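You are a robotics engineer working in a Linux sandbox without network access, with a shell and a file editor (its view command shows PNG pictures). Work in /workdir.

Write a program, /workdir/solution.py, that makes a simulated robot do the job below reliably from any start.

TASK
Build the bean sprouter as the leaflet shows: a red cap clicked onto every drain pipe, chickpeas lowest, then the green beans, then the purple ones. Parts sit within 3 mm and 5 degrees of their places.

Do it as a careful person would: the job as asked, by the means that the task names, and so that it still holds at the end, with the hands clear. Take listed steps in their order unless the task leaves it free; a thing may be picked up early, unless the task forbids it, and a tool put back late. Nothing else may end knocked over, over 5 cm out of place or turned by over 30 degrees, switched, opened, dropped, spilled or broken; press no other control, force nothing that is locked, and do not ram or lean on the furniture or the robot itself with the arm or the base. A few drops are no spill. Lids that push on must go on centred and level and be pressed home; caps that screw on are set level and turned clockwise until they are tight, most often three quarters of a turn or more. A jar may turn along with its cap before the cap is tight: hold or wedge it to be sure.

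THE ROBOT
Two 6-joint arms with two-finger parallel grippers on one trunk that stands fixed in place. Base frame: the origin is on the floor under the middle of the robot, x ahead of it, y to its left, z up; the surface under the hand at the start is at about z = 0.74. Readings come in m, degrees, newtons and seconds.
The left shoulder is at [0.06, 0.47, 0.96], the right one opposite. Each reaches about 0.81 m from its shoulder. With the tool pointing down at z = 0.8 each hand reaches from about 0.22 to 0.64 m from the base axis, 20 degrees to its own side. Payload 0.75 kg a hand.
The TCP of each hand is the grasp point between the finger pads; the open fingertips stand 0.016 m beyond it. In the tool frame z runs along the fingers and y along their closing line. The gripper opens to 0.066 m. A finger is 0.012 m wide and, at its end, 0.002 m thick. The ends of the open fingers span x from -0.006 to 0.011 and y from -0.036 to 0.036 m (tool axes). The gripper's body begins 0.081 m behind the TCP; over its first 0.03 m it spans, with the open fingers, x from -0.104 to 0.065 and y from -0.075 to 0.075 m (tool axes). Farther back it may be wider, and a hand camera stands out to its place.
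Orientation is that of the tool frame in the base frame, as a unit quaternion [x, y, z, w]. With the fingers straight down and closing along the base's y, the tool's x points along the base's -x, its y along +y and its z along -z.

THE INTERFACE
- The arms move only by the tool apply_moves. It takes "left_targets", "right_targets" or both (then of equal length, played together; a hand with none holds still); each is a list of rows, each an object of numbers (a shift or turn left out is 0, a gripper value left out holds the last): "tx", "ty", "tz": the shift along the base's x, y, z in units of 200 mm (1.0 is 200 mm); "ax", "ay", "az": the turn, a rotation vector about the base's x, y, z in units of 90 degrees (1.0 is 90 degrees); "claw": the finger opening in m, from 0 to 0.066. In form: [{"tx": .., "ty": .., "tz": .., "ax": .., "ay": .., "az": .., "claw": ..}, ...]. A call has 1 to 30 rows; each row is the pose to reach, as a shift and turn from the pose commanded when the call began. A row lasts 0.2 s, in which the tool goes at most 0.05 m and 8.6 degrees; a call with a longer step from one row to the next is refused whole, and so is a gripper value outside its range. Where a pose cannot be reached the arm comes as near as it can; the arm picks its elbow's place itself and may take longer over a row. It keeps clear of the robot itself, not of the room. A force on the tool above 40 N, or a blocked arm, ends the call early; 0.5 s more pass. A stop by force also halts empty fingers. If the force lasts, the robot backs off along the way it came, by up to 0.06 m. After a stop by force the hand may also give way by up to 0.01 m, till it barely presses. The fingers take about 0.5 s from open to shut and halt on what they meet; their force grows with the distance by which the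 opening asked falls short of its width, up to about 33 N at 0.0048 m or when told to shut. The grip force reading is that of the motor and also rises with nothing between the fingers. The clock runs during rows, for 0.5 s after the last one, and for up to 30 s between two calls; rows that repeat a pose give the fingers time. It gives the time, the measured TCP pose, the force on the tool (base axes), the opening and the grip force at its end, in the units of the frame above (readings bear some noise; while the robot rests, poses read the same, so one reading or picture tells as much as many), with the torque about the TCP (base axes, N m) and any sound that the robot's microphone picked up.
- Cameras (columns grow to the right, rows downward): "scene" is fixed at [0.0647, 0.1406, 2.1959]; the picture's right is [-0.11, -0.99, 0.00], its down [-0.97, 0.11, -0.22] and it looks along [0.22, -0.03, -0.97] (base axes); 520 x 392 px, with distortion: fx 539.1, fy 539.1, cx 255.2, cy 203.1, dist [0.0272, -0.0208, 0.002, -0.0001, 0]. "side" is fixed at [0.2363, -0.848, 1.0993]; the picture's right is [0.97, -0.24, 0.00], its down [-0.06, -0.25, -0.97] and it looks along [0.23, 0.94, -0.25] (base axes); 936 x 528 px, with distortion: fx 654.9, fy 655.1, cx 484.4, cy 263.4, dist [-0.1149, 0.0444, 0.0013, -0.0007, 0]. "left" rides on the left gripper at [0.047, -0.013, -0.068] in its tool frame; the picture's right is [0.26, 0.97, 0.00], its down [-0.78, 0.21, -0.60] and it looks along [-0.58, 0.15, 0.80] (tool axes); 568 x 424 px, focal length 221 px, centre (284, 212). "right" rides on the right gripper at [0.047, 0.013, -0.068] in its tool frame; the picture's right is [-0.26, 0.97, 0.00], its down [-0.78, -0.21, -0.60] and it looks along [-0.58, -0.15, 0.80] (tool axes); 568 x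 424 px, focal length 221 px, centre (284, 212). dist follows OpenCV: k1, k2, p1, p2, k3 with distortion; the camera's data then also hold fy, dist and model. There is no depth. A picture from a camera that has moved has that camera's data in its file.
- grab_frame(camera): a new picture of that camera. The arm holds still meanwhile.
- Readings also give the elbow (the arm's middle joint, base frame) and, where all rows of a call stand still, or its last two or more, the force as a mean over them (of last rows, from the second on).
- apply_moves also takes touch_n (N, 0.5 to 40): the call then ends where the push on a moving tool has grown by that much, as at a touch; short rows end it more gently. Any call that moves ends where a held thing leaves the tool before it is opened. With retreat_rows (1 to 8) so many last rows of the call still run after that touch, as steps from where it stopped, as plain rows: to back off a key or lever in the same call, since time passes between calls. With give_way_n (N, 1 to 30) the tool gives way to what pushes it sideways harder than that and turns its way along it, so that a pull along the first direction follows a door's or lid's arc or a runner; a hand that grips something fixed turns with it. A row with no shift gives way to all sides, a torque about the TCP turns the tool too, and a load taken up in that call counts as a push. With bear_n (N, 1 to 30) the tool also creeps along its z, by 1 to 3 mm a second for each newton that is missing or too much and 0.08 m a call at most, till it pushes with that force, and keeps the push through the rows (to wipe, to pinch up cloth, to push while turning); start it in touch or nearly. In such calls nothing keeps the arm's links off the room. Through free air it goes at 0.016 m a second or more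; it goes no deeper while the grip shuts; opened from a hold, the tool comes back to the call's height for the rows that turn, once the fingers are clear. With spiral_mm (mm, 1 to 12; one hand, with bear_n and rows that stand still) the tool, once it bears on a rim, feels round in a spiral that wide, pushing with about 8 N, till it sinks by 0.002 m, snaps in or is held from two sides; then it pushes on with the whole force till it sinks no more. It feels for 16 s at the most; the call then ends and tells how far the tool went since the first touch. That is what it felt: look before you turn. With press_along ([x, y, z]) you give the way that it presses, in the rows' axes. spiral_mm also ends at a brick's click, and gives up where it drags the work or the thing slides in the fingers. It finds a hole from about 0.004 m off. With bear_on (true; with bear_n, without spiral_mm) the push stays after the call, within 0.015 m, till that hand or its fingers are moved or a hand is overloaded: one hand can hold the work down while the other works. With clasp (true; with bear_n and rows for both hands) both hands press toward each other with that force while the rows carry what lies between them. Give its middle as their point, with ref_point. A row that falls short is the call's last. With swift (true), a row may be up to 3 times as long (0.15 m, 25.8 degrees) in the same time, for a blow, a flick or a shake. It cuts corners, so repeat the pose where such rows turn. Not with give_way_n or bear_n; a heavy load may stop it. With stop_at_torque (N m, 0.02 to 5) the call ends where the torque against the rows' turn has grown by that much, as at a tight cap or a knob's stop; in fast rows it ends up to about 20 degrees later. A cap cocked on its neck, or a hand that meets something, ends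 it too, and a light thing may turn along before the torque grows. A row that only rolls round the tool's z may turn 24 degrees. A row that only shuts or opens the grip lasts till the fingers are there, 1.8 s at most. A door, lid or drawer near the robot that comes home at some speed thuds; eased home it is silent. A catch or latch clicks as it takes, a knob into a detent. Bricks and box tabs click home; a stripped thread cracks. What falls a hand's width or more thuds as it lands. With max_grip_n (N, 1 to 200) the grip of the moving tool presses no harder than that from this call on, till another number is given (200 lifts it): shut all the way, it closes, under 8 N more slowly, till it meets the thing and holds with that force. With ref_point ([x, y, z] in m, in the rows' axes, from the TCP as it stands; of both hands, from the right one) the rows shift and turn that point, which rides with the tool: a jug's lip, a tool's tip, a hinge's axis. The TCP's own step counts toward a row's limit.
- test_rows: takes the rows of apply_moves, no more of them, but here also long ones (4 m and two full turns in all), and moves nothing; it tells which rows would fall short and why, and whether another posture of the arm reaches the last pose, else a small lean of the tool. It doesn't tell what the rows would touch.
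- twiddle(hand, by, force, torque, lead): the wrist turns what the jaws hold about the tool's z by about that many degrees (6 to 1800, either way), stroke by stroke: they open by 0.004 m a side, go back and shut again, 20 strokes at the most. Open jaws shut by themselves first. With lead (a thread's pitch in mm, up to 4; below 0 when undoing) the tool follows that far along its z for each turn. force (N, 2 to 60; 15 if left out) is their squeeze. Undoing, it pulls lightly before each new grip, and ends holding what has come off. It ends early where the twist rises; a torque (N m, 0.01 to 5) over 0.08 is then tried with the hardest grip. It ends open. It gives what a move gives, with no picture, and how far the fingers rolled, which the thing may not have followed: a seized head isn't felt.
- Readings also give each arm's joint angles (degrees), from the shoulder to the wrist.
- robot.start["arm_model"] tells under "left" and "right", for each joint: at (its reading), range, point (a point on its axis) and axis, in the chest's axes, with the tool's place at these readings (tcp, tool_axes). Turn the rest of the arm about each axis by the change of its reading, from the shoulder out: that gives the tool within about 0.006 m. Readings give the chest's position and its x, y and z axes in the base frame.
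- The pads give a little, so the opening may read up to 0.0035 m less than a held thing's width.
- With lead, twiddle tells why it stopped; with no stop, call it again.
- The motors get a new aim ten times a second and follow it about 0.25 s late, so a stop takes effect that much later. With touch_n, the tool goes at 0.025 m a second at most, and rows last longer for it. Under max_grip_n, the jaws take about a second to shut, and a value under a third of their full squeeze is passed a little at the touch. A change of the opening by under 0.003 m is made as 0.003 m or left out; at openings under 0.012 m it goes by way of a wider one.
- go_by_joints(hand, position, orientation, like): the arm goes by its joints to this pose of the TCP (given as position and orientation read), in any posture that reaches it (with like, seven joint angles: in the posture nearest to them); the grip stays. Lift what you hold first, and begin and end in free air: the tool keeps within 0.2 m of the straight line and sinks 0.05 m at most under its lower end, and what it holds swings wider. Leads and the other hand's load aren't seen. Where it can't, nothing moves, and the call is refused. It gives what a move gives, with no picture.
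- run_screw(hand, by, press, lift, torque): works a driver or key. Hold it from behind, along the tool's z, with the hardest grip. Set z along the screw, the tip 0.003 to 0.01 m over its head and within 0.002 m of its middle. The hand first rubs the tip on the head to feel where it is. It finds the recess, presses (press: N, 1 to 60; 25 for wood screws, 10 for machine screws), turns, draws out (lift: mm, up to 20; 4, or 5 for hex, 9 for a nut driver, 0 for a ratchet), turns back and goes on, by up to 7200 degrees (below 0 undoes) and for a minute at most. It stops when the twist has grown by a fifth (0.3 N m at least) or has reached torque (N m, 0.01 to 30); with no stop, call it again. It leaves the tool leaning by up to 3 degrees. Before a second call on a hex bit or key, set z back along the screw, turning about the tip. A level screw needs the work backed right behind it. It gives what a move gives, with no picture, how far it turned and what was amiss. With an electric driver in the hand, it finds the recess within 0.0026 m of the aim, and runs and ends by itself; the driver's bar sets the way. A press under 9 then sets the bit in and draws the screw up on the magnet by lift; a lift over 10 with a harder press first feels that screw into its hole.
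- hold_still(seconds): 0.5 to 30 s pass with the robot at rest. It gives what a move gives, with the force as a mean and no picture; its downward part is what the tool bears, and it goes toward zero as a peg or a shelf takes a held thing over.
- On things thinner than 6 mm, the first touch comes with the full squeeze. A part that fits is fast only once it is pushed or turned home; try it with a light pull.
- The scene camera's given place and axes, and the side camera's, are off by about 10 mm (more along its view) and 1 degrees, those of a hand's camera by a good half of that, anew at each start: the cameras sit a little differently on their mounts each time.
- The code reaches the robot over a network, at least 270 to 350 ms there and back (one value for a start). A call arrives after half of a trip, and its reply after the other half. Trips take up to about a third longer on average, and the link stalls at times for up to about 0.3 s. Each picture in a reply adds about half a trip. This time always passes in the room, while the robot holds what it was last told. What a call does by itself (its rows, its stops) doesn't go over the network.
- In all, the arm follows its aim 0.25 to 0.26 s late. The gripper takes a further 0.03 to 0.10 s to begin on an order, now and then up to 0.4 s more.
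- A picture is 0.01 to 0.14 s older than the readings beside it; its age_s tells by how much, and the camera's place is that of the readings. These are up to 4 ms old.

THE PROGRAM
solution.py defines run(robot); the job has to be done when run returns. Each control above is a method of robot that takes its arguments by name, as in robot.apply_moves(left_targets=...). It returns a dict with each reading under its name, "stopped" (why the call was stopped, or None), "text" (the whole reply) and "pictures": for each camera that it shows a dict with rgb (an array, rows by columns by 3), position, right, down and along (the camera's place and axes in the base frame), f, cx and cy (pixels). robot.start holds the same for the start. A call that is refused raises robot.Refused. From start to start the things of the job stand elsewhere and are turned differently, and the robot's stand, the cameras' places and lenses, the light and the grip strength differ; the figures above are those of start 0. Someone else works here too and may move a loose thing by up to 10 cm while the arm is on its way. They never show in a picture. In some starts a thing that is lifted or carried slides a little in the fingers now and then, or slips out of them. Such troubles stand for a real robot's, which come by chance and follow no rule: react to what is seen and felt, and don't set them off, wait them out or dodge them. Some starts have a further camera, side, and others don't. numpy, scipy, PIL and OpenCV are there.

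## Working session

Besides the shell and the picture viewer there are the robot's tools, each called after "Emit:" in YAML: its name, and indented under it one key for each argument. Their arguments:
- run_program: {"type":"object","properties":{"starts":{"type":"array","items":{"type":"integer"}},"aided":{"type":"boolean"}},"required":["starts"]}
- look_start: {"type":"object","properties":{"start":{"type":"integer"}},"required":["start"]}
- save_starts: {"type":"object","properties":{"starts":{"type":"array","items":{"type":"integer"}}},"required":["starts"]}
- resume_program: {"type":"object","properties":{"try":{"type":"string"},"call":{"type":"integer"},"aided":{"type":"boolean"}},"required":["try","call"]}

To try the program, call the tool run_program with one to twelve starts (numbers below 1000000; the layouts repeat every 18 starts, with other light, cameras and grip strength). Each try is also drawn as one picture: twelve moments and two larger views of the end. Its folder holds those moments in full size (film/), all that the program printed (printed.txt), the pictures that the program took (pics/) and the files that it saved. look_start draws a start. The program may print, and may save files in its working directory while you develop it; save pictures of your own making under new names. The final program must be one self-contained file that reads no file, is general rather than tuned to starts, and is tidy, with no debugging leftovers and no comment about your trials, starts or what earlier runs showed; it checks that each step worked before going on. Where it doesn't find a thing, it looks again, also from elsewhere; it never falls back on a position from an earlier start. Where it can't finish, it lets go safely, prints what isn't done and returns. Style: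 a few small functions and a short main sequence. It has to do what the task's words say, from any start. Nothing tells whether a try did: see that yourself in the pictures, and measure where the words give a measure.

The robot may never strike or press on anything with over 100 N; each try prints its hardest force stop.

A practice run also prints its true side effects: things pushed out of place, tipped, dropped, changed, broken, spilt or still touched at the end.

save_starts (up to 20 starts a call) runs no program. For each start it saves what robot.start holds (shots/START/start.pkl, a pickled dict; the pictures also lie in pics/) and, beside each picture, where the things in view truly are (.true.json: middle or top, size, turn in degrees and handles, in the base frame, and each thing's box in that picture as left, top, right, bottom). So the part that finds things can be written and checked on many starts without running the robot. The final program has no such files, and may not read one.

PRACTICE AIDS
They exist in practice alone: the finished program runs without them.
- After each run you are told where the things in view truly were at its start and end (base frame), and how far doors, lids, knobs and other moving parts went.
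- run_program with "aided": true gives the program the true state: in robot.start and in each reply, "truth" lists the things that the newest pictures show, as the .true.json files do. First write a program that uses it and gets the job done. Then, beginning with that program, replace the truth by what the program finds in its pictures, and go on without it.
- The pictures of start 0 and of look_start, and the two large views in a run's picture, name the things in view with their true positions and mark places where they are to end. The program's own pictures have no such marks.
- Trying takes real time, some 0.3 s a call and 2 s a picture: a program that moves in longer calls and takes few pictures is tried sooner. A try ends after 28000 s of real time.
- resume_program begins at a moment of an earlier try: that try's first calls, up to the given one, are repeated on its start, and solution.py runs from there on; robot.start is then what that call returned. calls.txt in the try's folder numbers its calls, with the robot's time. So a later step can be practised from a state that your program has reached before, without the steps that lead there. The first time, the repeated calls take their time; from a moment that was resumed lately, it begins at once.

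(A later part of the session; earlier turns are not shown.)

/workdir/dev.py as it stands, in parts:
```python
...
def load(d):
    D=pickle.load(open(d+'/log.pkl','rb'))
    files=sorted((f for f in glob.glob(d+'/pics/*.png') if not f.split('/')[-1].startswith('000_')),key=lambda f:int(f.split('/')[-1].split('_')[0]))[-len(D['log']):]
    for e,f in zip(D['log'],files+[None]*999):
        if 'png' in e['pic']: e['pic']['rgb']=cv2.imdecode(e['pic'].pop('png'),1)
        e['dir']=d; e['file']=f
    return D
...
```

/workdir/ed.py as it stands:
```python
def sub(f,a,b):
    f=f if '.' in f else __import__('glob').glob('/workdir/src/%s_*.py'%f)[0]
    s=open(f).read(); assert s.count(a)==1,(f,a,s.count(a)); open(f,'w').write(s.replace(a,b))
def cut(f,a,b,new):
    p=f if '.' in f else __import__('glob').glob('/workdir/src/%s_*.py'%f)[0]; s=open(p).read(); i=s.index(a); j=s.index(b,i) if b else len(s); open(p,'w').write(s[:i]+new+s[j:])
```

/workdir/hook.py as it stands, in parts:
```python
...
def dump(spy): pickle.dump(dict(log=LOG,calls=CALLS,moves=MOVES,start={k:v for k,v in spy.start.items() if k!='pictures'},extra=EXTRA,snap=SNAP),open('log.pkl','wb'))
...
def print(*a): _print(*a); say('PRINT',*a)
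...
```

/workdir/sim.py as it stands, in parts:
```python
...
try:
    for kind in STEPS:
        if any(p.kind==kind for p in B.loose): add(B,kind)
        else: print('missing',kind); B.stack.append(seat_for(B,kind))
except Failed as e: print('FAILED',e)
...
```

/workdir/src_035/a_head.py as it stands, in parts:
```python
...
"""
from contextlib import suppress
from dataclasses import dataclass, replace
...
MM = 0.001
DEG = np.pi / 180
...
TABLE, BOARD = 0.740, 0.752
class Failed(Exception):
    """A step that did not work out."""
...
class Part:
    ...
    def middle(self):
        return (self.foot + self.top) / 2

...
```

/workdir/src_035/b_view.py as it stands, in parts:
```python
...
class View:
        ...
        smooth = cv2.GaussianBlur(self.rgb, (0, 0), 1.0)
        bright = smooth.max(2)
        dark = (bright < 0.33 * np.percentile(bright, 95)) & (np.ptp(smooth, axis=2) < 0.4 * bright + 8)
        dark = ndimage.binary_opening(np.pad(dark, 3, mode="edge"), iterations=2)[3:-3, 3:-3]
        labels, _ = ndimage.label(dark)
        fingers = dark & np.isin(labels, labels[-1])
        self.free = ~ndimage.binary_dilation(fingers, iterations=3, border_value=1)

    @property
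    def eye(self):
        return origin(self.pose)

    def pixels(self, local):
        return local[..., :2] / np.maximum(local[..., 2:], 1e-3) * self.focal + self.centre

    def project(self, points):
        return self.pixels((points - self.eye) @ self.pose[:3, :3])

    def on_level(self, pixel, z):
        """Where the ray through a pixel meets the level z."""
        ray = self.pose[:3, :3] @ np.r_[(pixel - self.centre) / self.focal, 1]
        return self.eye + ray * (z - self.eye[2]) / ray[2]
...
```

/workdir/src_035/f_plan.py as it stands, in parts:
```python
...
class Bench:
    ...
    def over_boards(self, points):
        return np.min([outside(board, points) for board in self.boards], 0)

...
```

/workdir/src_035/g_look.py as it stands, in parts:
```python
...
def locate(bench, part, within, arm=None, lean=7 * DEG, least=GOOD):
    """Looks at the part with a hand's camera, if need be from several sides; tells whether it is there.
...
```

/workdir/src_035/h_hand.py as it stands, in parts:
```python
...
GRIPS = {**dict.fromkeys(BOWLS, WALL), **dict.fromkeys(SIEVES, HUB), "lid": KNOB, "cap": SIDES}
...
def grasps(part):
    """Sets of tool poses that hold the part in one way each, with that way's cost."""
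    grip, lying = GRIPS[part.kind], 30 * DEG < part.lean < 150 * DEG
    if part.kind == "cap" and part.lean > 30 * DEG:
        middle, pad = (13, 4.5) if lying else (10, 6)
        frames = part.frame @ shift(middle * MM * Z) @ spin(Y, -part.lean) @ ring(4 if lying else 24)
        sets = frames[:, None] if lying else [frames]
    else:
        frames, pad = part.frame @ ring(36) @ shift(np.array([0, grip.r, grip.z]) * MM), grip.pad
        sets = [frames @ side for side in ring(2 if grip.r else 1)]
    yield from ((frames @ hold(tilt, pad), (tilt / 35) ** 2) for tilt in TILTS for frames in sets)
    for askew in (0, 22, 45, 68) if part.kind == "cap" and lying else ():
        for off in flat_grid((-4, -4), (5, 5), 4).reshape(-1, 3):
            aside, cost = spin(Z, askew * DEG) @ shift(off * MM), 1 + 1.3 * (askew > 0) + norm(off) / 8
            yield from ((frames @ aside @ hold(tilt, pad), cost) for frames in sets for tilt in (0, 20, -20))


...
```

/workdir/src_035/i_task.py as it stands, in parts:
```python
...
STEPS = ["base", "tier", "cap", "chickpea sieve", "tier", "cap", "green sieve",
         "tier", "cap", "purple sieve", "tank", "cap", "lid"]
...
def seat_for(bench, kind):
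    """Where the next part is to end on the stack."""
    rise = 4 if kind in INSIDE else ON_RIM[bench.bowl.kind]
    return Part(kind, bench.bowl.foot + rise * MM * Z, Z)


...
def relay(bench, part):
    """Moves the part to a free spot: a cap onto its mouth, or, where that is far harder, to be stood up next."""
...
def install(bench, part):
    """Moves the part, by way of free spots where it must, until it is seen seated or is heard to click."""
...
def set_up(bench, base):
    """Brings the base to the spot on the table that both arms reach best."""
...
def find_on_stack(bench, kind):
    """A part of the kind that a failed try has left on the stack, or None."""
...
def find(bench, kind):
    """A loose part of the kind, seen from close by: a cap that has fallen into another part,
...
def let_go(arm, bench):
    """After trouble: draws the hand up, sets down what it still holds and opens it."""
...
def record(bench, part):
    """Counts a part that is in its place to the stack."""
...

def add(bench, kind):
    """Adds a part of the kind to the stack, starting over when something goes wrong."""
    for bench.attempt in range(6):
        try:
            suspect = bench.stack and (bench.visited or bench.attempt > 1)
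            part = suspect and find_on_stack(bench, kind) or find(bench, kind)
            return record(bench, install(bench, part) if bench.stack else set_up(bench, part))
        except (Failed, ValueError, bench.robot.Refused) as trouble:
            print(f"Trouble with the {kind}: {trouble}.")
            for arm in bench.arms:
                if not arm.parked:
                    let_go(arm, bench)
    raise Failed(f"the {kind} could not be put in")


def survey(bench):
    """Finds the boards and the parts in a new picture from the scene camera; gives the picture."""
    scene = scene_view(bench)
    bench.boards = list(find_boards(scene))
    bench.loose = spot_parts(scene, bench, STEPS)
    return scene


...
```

```bash
cd /workdir && export OMP_NUM_THREADS=1 OPENBLAS_NUM_THREADS=1 && python3 - <<'EOF'
from ed import *
sub('a','from contextlib import suppress','from contextlib import contextmanager, suppress')
sub('a','''    @property
    def frame(self):''','''    @property
    def lying(self):
        return 30 * DEG < self.lean < 150 * DEG

    @property
    def frame(self):''')
sub('h','''    grip, lying = GRIPS[part.kind], 30 * DEG < part.lean < 150 * DEG
''','''    grip, lying = GRIPS[part.kind], part.lying
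''')
cut('i','def add(bench, kind):','def survey','''@contextmanager
def guarded(bench, kind):
    """Tells of any trouble with a part of the kind and frees the hands after it."""
    try:
        yield
    except (Failed, ValueError, bench.robot.Refused) as trouble:
        print(f"Trouble with the {kind}: {trouble}.")
        for arm in bench.arms:
            if not arm.parked:
                let_go(arm, bench)


def add(bench, kind):
    """Adds a part of the kind to the stack, starting over when something goes wrong."""
    for bench.attempt in range(6):
        with guarded(bench, kind):
            suspect = bench.stack and (bench.visited or bench.attempt > 1)
            part = suspect and find_on_stack(bench, kind) or find(bench, kind)
            return record(bench, install(bench, part) if bench.stack else set_up(bench, part))
    raise Failed(f"the {kind} could not be put in")


def leeway(bench, cap):
    """How far from its board's edge a cap is after a short roll either way; endless if it does not lie on a board."""
    ends = cap.middle + np.outer([-7 * MM, 7 * MM], cap.frame[:3, 1])
    return -bench.over_boards(ends).max() if cap.lying and cap.middle[2] > BOARD + 4 * MM else np.inf


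def secure_caps(bench):
    """Takes lying caps away from the boards' edges, over which they may roll when a board is touched."""
    caps = [part for part in bench.loose if part.kind == "cap" and -0.018 < bench.over_boards(part.foot) < 0.008]
    with guarded(bench, "cap"):
        caps = [cap for cap in caps if locate(bench, cap, 0.03)]
    for cap in sorted(caps, key=lambda cap: leeway(bench, cap)):
        with guarded(bench, "cap"):
            if leeway(bench, cap) < 5 * MM:
                relay(bench, cap)


''')
sub('i','''        for kind in STEPS:
            add(bench, kind)
''','''        add(bench, STEPS[0])
        secure_caps(bench)
        for kind in STEPS[1:]:
            add(bench, kind)
''')
EOF
awk 'length>120' src/*.py; cat sim.py; cat allq.sh
```

```text
"""kinematic dry run with perfect vision: python3 sim.py layout [seed] [-v]"""
exec(open('dev.py').read()); LOG.append({})
def world(k,rng):
    T=json.load(open(f'shots/{k}/pics/000_scene.true.json'))['things']
    more=json.load(open(f'shots/{k+18}/pics/000_scene.true.json'))['things']+sum([load(d)['log'][0]['truth'] for d in glob.glob('runs/013_*') if int(d.split('start')[1])%18==k],[])
    for t in more:
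        if not any(u['name']==t['name'] and np.allclose(u['centre'],t['centre'],atol=.01) for u in T): T.append(t)
    boards=[shift(t['centre'])@spin(Z,(t['yaw']+90)*DEG) for t in T if 'board' in t['name']]; parts=[]
    for t in T:
        if t['name'] in NAMES:
            if t['name']=='siphon cap': t['yaw']=rng.uniform(0,360); t.setdefault('tilt',90)
            p=tpart(t)
            while p.kind=='cap' and p.middle[2]<.755 and min(outside(b,p.outline(16)[0]).min() for b in boards)<-.0005: t['yaw']=rng.uniform(0,360); p=tpart(t)
            if p.kind=='tier' and t.get('tilt',0)>3: a=(spin(Z,70*DEG)@spin(Y,t['tilt']*DEG))[:3,2]; p=Part('tier',p.middle-a*.022,a)
            parts.append(p)
    if len(sys.argv)>2 and int(sys.argv[2])>=10:
        m=origin(np.mean(boards,0)); rng=np.random.default_rng(int(sys.argv[2])*100+k); parts=[p for p in parts if p.kind!='cap']
        for p in parts:
            old=p.foot
            for _ in range(20):
                p.foot=old+np.r_[rng.uniform(-.02,.02,2),0]
                if p.lean<.01 and all(norm((p.foot-q.foot)[:2])>(p.shape.radius+q.shape.radius+12)*MM for q in parts if q is not p) and (min(outside(b,p.foot) for b in boards)<-.03 or p.kind=='base' and min(outside(b,p.foot) for b in boards)>.065): break
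                p.foot=old
        while sum(p.kind=='cap' for p in parts)<4:
            side=1 if sum(p.kind=='cap' for p in parts)<2 else -1
            c=m+[rng.uniform(-.2,-.11) if rng.random()<.7 else rng.uniform(-.1,.11),side*rng.uniform(.13,.42),0]; u=rng.random(); a=Z if u<.12 else -Z if u<.16 else spin(Z,rng.uniform(0,7))[:3,0]
            e=min(outside(b,c) for b in boards); c[2]=(BOARD if e<0 else TABLE)+(.012 if a[2] else .009); p=Part('cap',c-a*.012,a); O=p.outline(16)[0].reshape(-1,3)
            if (e<-.004 or min(outside(b,O).min() for b in boards)>0) and min(q.distance(O).min() for q in parts)>.02 and min(norm((O[:,None]-carry(b,PEGS))[...,:2]).min() for b in boards)>.004 and min(norm((c-carry(b,PEGS))[...,:2]).min() for b in boards)>.012: parts.append(p)
    return boards,parts
class Rob:
    class Refused(Exception): pass
    def __init__(s,k): s.start=pickle.load(open(f'shots/{k}/start.pkl','rb')); s.r=dict(s.start); s.n=0; s.t=0; s.P={h:shift(s.start[h+'_position'])@turn(Rotation.from_quat(s.start[h+'_orientation']).as_rotvec()) for h in('left','right')}; s.worst=9
    def rep(s):
        s.n+=1; s.t+=.85
        for h in s.P: s.r[h+'_position']=origin(s.P[h]).tolist(); s.r[h+'_orientation']=Rotation.from_matrix(s.P[h][:3,:3]).as_quat().tolist()
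        return dict(s.r,heard='snap' if any(f.name=='press' for f in traceback.extract_stack()) else '')
    def go_by_joints(s,hand,position,orientation,like): s.P[hand]=shift(position)@turn(Rotation.from_quat(orientation).as_rotvec()); return s.rep()
    def apply_moves(s,**kw):
        for h in s.P:
            if h+'_targets' in kw:
                P0=s.P[h].copy(); arm=[a for a in B.arms if a.side==h][0]; assert len(kw[h+'_targets'])<=30
                for r in kw[h+'_targets']:
                    P=turn(np.array([r['ax'],r['ay'],r['az']])*90*DEG)@P0; P[:3,3]=origin(P0)+.2*np.array([r['tx'],r['ty'],r['tz']]); d=inv(s.P[h])@P
                    assert norm(origin(d))<.05 and norm(rotvec(d))<8.6*DEG; s.P[h]=P; s.t+=.2
                    if norm(origin(d))>.014:
                        g=B.gaps(carry(P,hand_points(arm.claw,arm.held)[0])).min(1)
                        if g.min()<.006: print('  close',s.n,h,g.argmin(),g.min()/MM,[f.name for f in traceback.extract_stack()[-12:] if f.name!='g'][-7:-3])
                    if slack(backward(shift(-arm.shoulder)@P))<-4*DEG: print('  limit',backward(shift(-arm.shoulder)@P)/DEG)
        return s.rep()
    def grab_frame(s,camera): s.n+=1; s.t+=2.4; return dict(pictures=s.start['pictures'])
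STIFFNESS*=1e3
def softness(q): return 0*q,0*q
k=int(sys.argv[1]); rng=np.random.default_rng(int(sys.argv[2]) if len(sys.argv)>2 else 0); rob=Rob(k); B=Bench(rob); B.boards,B.loose=world(k,rng); NOTES=[]
def say(*a):
    if '-v' in sys.argv: print(*a)
    if 'plan' in a[0]: NOTES.append('%s:%s%s/%.1f'%(a[1][:3],a[3] and a[3][0],a[4] and a[4][5:],a[2]))
def dump(r): pass
def refit(arm,bench,p,w,lean,least=0):
    arm.look()
    if any(f.name=='find_on_stack' for f in traceback.extract_stack()) and p.kind!=bench.bowl.kind: return False
    if p.kind=='cap' and p.foot[2]<.775:
        m=p.middle; p.axis=Z if p.lean<30*DEG else -Z if p.lean>150*DEG else unit(p.axis*[1,1,0]); m[2]=bench.level(m)+(.012 if p.axis[2] else .009); p.foot=m-p.axis*.012
    return True
def measure_held(arm,v,d): return arm.held.moved(arm.pose)
def gripping(arm): return arm.held is not None
def fit_round(view,g,*a): LAST[0]=g; return replace(g,quality=1)
def scene_view(bench):
    for arm in bench.arms: put_away(arm,bench)
    v=copy.copy(B.arms[0].views[0]); v.joints=None; return v
def spot_parts(view,bench,kinds): return list(bench.loose)
for a in B.arms: a.park(); a.doubt=.012
if '-i' in sys.argv: raise SystemExit
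t0=time.time()
try:
    for kind in STEPS:
        if any(p.kind==kind for p in B.loose): add(B,kind)
        else: print('missing',kind); B.stack.append(seat_for(B,kind))
except Failed as e: print('FAILED',e)
print(k,'site',B.stack[0].foot[:2]/MM,'calls',rob.n,'time %.0f cpu %.0f'%(rob.t,time.time()-t0),' '.join(NOTES))
#!/bin/bash
export OMP_NUM_THREADS=1 OPENBLAS_NUM_THREADS=1
for s in "$@"; do for k in $(seq 0 17); do echo $k $s; done; done | xargs -P2 -L1 sh -c 'timeout 200 python3 sim.py $0 $1 > v/sim_$0_$1.txt 2>&1 || echo TIMEOUT >> v/sim_$0_$1.txt'
for s in "$@"; do for k in $(seq 0 17); do f=v/sim_${k}_$s.txt; [ $(wc -l < $f) -gt 1 ] && { echo "== $k $s"; sort $f | uniq -c | cut -c1-170 | head -5; }; done; done
for s in "$@"; do cat v/sim_*_$s.txt; done | grep -o "calls [0-9]*" | sort | cut -c7- | tr '\n' ' '
```

```bash
cd /workdir && export OMP_NUM_THREADS=1 OPENBLAS_NUM_THREADS=1 && python3 - <<'EOF'
from ed import *
sub('sim.py',"""        else: print('missing',kind); B.stack.append(seat_for(B,kind))
""","""        else: print('missing',kind); B.stack.append(seat_for(B,kind))
        if kind=='base': NOTES.append('['); secure_caps(B); NOTES.append(']')
""")
EOF
time ./allq.sh 0; echo; cat v/sim_*_0.txt | grep -o "^[0-9]* site\|\[ [cN].*\] t\|\[ \] t" | paste - - | cut -c1-150 | sort -n
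```

```text
461 461 462 466 468 469 471 474 474 475 475 475 481 481 484 488 491 508 
0 site	[ ] t
1 site	[ cap:l28/1.7 cap:NoneNone/7.0 cap:l20/2.7 cap:NoneNone/7.0 cap:r28/1.5 cap:NoneNone/7.0 ] t
2 site	[ ] t
3 site	[ ] t
4 site	[ ] t
5 site	[ cap:r28/1.9 cap:NoneNone/7.0 ] t
6 site	[ cap:r28/1.5 cap:NoneNone/7.0 ] t
7 site	[ ] t
8 site	[ ] t
9 site	[ ] t
10 site	[ ] t
11 site	[ ] t
12 site	[ cap:l35/1.6 cap:NoneNone/7.0 ] t
13 site	[ cap:r28/2.3 cap:NoneNone/7.0 ] t
14 site	[ ] t
15 site	[ cap:l28/1.7 cap:NoneNone/7.0 ] t
16 site	[ cap:l20/5.7 cap:NoneNone/7.0 ] t
17 site	[ cap:l20/2.9 cap:NoneNone/7.0 ] t
real	3m51.231s
user	7m11.235s
sys	0m19.984s
```

```bash
cd /workdir && export OMP_NUM_THREADS=1 OPENBLAS_NUM_THREADS=1 && cat t71.py; cat > t92.py <<'EOF'
import pickle,glob,numpy as np
np.set_printoptions(precision=1,suppress=True,linewidth=200)
H=[.762,.801,.839,.877,.915]; R={}
for d in sorted(glob.glob('runs/03[012]*_start*')):
    D=pickle.load(open(d+'/log.pkl','rb')); marks=sorted((n,pickle.loads(s)['tag'],len(pickle.loads(s)['stack'])) for n,s in D['snap'].items()); marks=[m for m in marks if m[1]!='mount']
    last={}
    for e in D['log']:
        if not e['truth']: continue
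        k=max([m[2] for m in marks if m[0]<=e['n']],default=0)
        for t in e['truth']:
            if t['name'] in('sprouter base','sprouter tier','water tank'):
                for i,h in enumerate(H):
                    if abs(t['centre'][2]-h)<.0015 and (i or t['name']=='sprouter base'): last[i]=np.array(t['centre'][:2])*1e3
        if e['cam']=='scene' and k>1: R.setdefault(k,{})[d]=np.array([last.get(i,[np.nan]*2) for i in range(5)])
for k in sorted(R):
    A=np.array(list(R[k].values())); rel=A[:,1:]-A[:,:1]
    prev=np.array([R[k][d][0]-R[k-1][d][0] for d in R[k] if d in R.get(k-1,{})] or [[0,0]])
    print(k,len(A),'mean',np.nanmean(rel,0).round(1).tolist(),'rms',np.sqrt(np.nanmean((rel**2).sum(-1),0)),'base moved',prev.mean(0),np.sqrt((prev**2).sum(1).mean()).round(1))
EOF
python3 t92.py 2>/dev/null
```

```text
exec(open('dev.py').read())
for d in sys.argv[1:]:
    D=pickle.load(open('runs/'+d+'/log.pkl','rb'))
    snaps={n:pickle.loads(s) for n,s in D['snap'].items()}
    ns=[n for n in sorted(snaps) if snaps[n]['stack'] and snaps[n]['tag']!='mount']+[9999]
    print(d); known={}; b0=None
    for a,b in zip(ns,ns[1:]):
        # truth between the step's start and its mount
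        m=min([n for n in snaps if a<n<b and snaps[n]['tag']=='mount']+[b]); ax=snaps[a]['stack'][0]['foot']
        for e in D['log']:
            if a<=e['n']<=m:
                for t in e['truth'] or []:
                    c=np.array(t['centre'])*1000
                    if t['name'] in NAMES and NAMES[t['name']]!='cap' and norm((c-ax*1000)[:2])<25 and c[2]<1000*snaps[a]['stack'][-1]['foot'][2]+30 or t['name']=='sprouter base': known[(NAMES[t['name']][:4],int(round(c[2]/4))*4)]=c[:2]
        base=[v for k,v in known.items() if k[0]=='base'][-1]; b0=base if b0 is None else b0
        print('  before %-8s'%snaps[a]['tag'][:8],'base',base-b0,'sway',snaps[m if m in snaps else a]['sway'][1][:2]/MM,*['%s%s'%(k[0][:2],v-base) for k,v in sorted(known.items(),key=lambda kv:kv[0][1]) if k[0]!='base'])
2 36 mean [[0.3, -0.5], [-1.0, -2.0], [nan, nan], [nan, nan]] rms [1.1 2.2 nan nan] base moved [0. 0.] 0.0
3 36 mean [[0.1, -0.2], [0.0, -1.0], [nan, nan], [nan, nan]] rms [ 1.  1. nan nan] base moved [0.1 0.1] 1.1
4 36 mean [[0.1, -0.1], [0.0, -2.0], [nan, nan], [nan, nan]] rms [0.9 2.  nan nan] base moved [0. 0.] 1.3
5 36 mean [[0.2, -0.2], [0.6, -0.5], [-0.3, 1.0], [nan, nan]] rms [1.1 1.5 1.2 nan] base moved [-0.1  0.1] 0.8
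6 36 mean [[0.3, -0.6], [0.4, -0.6], [-0.3, 1.0], [nan, nan]] rms [1.2 1.8 1.2 nan] base moved [ 0.1 -0.1] 0.6
7 36 mean [[-0.2, -0.3], [0.1, -0.4], [0.0, 1.3], [nan, nan]] rms [1.  1.2 1.4 nan] base moved [-0.1 -0.4] 1.4
8 36 mean [[0.1, -0.1], [0.2, -0.0], [0.4, -0.2], [-0.2, -1.0]] rms [1.  1.4 1.5 1.5] base moved [0. 0.] 0.0
9 36 mean [[0.2, -0.1], [0.4, 0.1], [0.5, 0.2], [-0.2, -1.0]] rms [1.  1.6 2.  1.5] base moved [0.2 0.3] 1.9
10 35 mean [[-0.0, -0.1], [-0.1, -0.3], [-0.1, -0.4], [0.0, -1.0]] rms [1.3 1.5 1.7 1.6] base moved [-0.  0.] 0.2
11 35 mean [[0.0, -0.1], [0.2, -0.2], [0.1, 0.1], [0.4, -0.2]] rms [1.2 1.7 1.8 1.9] base moved [ 0. -0.] 0.2
12 32 mean [[0.0, -0.2], [0.2, -0.3], [-0.1, -0.2], [0.0, -0.4]] rms [1.2 1.7 1.6 1.9] base moved [0. 0.] 0.0
```

View /workdir/runs/035_start208/film.png

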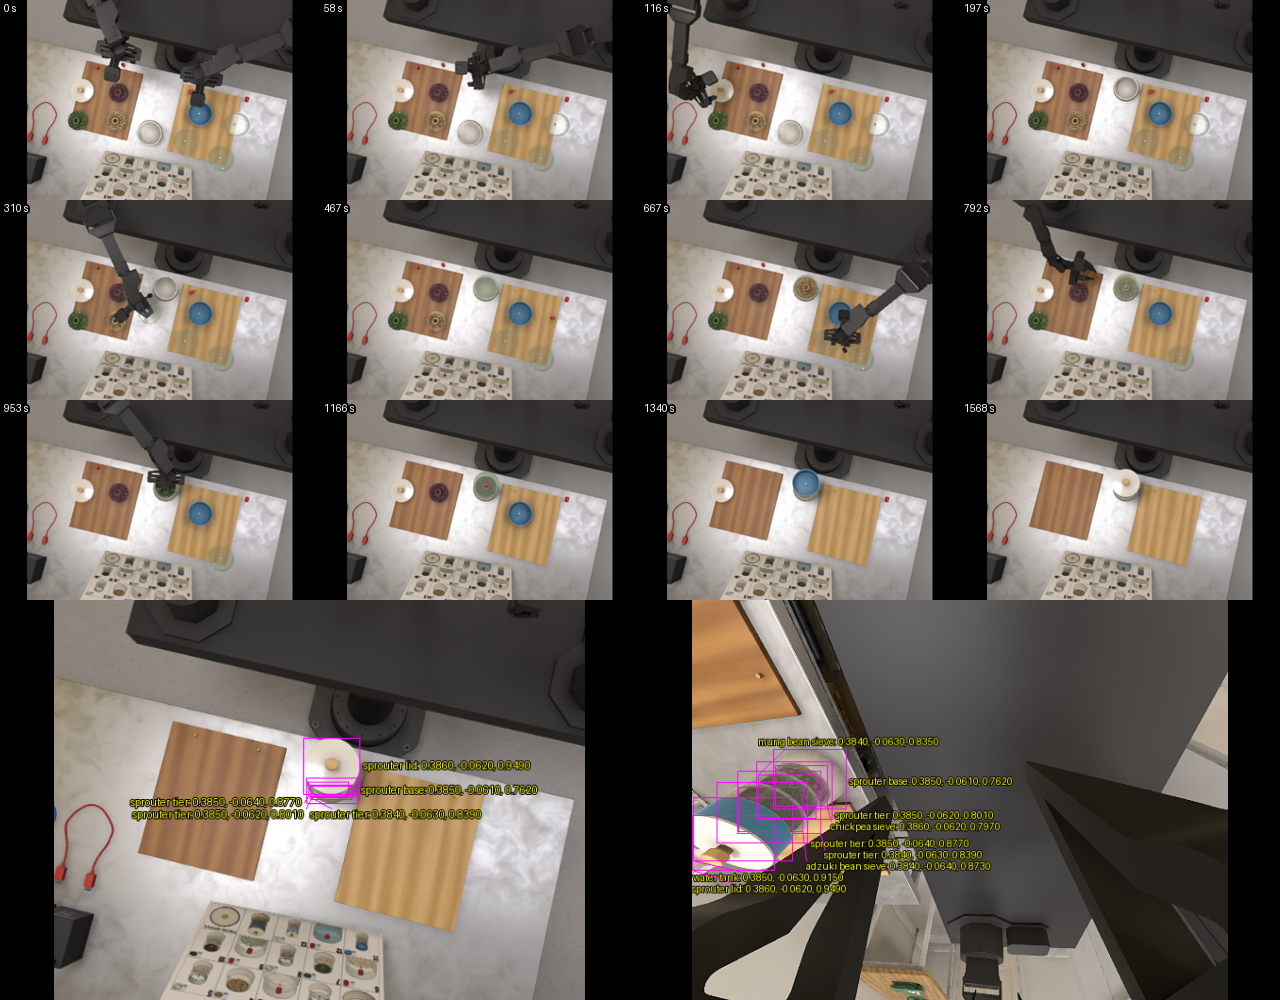

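```bash
cd /workdir && export OMP_NUM_THREADS=1 OPENBLAS_NUM_THREADS=1 && cat > t93.py <<'EOF'
import pickle,glob,numpy as np
np.set_printoptions(precision=1,suppress=True,linewidth=200)
norm=np.linalg.norm
H=[.762,.801,.839,.877,.915]; TOP={1:0,2:1,3:1,4:1,5:2,6:2,7:2,8:3,9:3,10:3,11:4,12:4}; OUT=[]
for d in sorted(glob.glob('runs/03[12]*_start*')):
    D=pickle.load(open(d+'/log.pkl','rb')); S={n:pickle.loads(s) for n,s in D['snap'].items()}
    def state(n):
        last={}
        for e in D['log']:
            if e['n']>n: break
            for t in e['truth'] or []:
                if t['name']=='sprouter base': last[0]=np.array(t['centre'][:2])*1e3
                elif t['name'] in('sprouter tier','water tank') and 0 in last and norm(np.array(t['centre'][:2])*1e3-last[0])<12:
                    for i,h in enumerate(H):
                        if i and abs(t['centre'][2]-h)<.0015: last[i]=np.array(t['centre'][:2])*1e3
        return last
    mounts={len(s['stack']):n for n,s in sorted(S.items()) if s['tag']=='mount'}
    for k,n in mounts.items():
        st=state(n); s=S[n]
        if TOP[k] not in st: continue
        nxt=state(mounts.get(k+1,9999))
        OUT.append(dict(d=d,k=k,base=st[0],anchor=s['sway'][0][:2]*1e3,est=s['sway'][1][:2]*1e3,true=st[TOP[k]]-st[0],after=nxt.get(TOP[k],np.nan*st[0])-nxt[0],slid=nxt[0]-st[0]))
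pickle.dump(OUT,open('v/sway.pkl','wb'))
rms=lambda a:np.sqrt(np.nanmean((np.array(a)**2).sum(-1)))
first={o['d']:o for o in OUT if o['k']==1}
for k in range(1,13):
    O=[o for o in OUT if o['k']==k and o['d'] in first]
    bias=[(o['anchor']+o['est']-o['base']-o['true'])-(first[o['d']]['anchor']-first[o['d']]['base']) for o in O]
    print(k,len(O),'true %.1f'%rms([o['true'] for o in O]),'est-true %.1f'%rms([o['est']-o['true'] for o in O]),'sighting drift since step 1 %.1f'%rms(bias),np.mean(bias,0),'after %.1f'%rms([o['after'] for o in O]),'base slid %.1f'%rms([o['slid'] for o in O]))
EOF
python3 t93.py
```

```text
1 24 true 0.0 est-true 0.0 sighting drift since step 1 0.0 [0. 0.] after 0.0 base slid 1.3
2 24 true 1.2 est-true 1.4 sighting drift since step 1 1.1 [-0.3  0.4] after 1.1 base slid 0.9
3 24 true 1.1 est-true 1.2 sighting drift since step 1 1.1 [-0.1  0.5] after 0.9 base slid 1.1
4 24 true 0.9 est-true 0.9 sighting drift since step 1 0.8 [-0.1  0.2] after 1.1 base slid 0.8
5 24 true 1.4 est-true 1.2 sighting drift since step 1 1.1 [-0.2  0.4] after 1.7 base slid 0.5
6 24 true 1.7 est-true 1.4 sighting drift since step 1 1.3 [0.1 0.7] after 1.2 base slid 1.3
7 24 true 1.2 est-true 1.4 sighting drift since step 1 1.1 [-0.1  0.2] after 1.5 base slid 0.0
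8 24 true 1.6 est-true 1.4 sighting drift since step 1 1.4 [-0.   0.6] after 2.2 base slid 2.3
9 24 true 2.2 est-true 1.3 sighting drift since step 1 1.4 [0.  0.7] after 1.7 base slid 0.0
10 23 true 1.5 est-true 1.3 sighting drift since step 1 1.2 [0.1 0.3] after 1.9 base slid 0.0
11 21 true 1.7 est-true 1.3 sighting drift since step 1 1.3 [0.  0.6] after 2.0 base slid 0.0
12 21 true 2.0 est-true 1.4 sighting drift since step 1 1.4 [-0.   0.6] after 1.9 base slid 0.5
```

```bash
cd /workdir && ls && wc -l src/* && diff -r src src_035 | head -150
```

```text
all.sh
allq.sh
ba.py
base.py
bg
build.py
caps.py
dev.py
e1.py
e2.py
e3.py
e4.py
ed.py
exp1.py
exp2.py
exp3.py
exp4.py
exp5.py
fake.py
fric.py
hook.py
hook_old.py
hull.py
judge.py
kin.py
kinfit.py
log.pkl
mont.py
pc.py
pics
prof.py
prof2.py
profile_rz.py
pv.py
runs
runs_003_start0.cam
runs_003_start6.cam
scn.py
shots
showrec.py
sim.py
solution.py
solution_028.py
solution_035.py
src
src_017
src_022
src_025
src_028
src_029
src_030
src_031
src_032
src_035
stackpics.pkl
start0
t1.py
t10.py
t11.py
t12.py
t13.py
t14.py
t15.py
t16.py
t17.py
t18.py
t19.py
t2.py
t20.py
t21.py
t22.py
t23.py
t24.py
t25.py
t26.py
t27.py
t28.py
t29.py
t3.py
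t30.py
t31.py
t32.py
t33.py
t34.py
t35.py
t36.py
t37.py
t38.py
t39.py
t4.py
t40.py
t41.py
t42.py
t43.py
t44.py
t45.py
t46.py
t47.py
t48.py
t49.py
t5.py
t50.py
t51.py
t52.py
t53.py
t54.py
t55.py
t56.py
t57.py
t58.py
t59.py
t6.py
t60.py
t61.py
t62.py
t63.py
t64.py
t65.py
t66.py
t67.py
t68.py
t69.py
t7.py
t70.py
t71.py
t72.py
t73.py
t74.py
t75.py
t76.py
t77.py
t78.py
t79.py
t8.py
t80.py
t81.py
t82.py
t83.py
t84.py
t85.py
t86.py
t87.py
t88.py
t89.py
t9.py
t90.py
t91.py
t92.py
t93.py
tq.sh
tr.sh
truecam.py
v
x1.py
x10.py
x2.py
x3.py
x4.py
x5.py
x6.py
x7.py
x8.py
x9.py
  204 src/a_head.py
  225 src/b_view.py
  102 src/c_cap.py
   38 src/d_survey.py
  202 src/e_arm.py
  221 src/f_plan.py
  110 src/g_look.py
  159 src/h_hand.py
  426 src/i_task.py
 1687 total
diff -r src/a_head.py src_035/a_head.py
7c7
< from contextlib import contextmanager, suppress
---
> from contextlib import suppress
160,163d159
< 
<     @property
<     def lying(self):
<         return 30 * DEG < self.lean < 150 * DEG
diff -r src/h_hand.py src_035/h_hand.py
29c29
<     grip, lying = GRIPS[part.kind], part.lying
---
>     grip, lying = GRIPS[part.kind], 30 * DEG < part.lean < 150 * DEG
diff -r src/i_task.py src_035/i_task.py
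340,351d339
< @contextmanager
< def guarded(bench, kind):
<     """Tells of any trouble with a part of the kind and frees the hands after it."""
<     try:
<         yield
<     except (Failed, ValueError, bench.robot.Refused) as trouble:
<         print(f"Trouble with the {kind}: {trouble}.")
<         for arm in bench.arms:
<             if not arm.parked:
<                 let_go(arm, bench)
< 
< 
355c343
<         with guarded(bench, kind):
---
>         try:
358a347,351
>         except (Failed, ValueError, bench.robot.Refused) as trouble:
>             print(f"Trouble with the {kind}: {trouble}.")
>             for arm in bench.arms:
>                 if not arm.parked:
>                     let_go(arm, bench)
362,378d354
< def leeway(bench, cap):
<     """How far from its board's edge a cap is after a short roll either way; endless if it does not lie on a board."""
<     ends = cap.middle + np.outer([-7 * MM, 7 * MM], cap.frame[:3, 1])
<     return -bench.over_boards(ends).max() if cap.lying and cap.middle[2] > BOARD + 4 * MM else np.inf
< 
< 
< def secure_caps(bench):
<     """Takes lying caps away from the boards' edges, over which they may roll when a board is touched."""
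<     caps = [part for part in bench.loose if part.kind == "cap" and -0.018 < bench.over_boards(part.foot) < 0.008]
<     with guarded(bench, "cap"):
<         caps = [cap for cap in caps if locate(bench, cap, 0.03)]
<     for cap in sorted(caps, key=lambda cap: leeway(bench, cap)):
<         with guarded(bench, "cap"):
<             if leeway(bench, cap) < 5 * MM:
<                 relay(bench, cap)
< 
< 
418,420c394
<         add(bench, STEPS[0])
<         secure_caps(bench)
<         for kind in STEPS[1:]:
---
>         for kind in STEPS:
```

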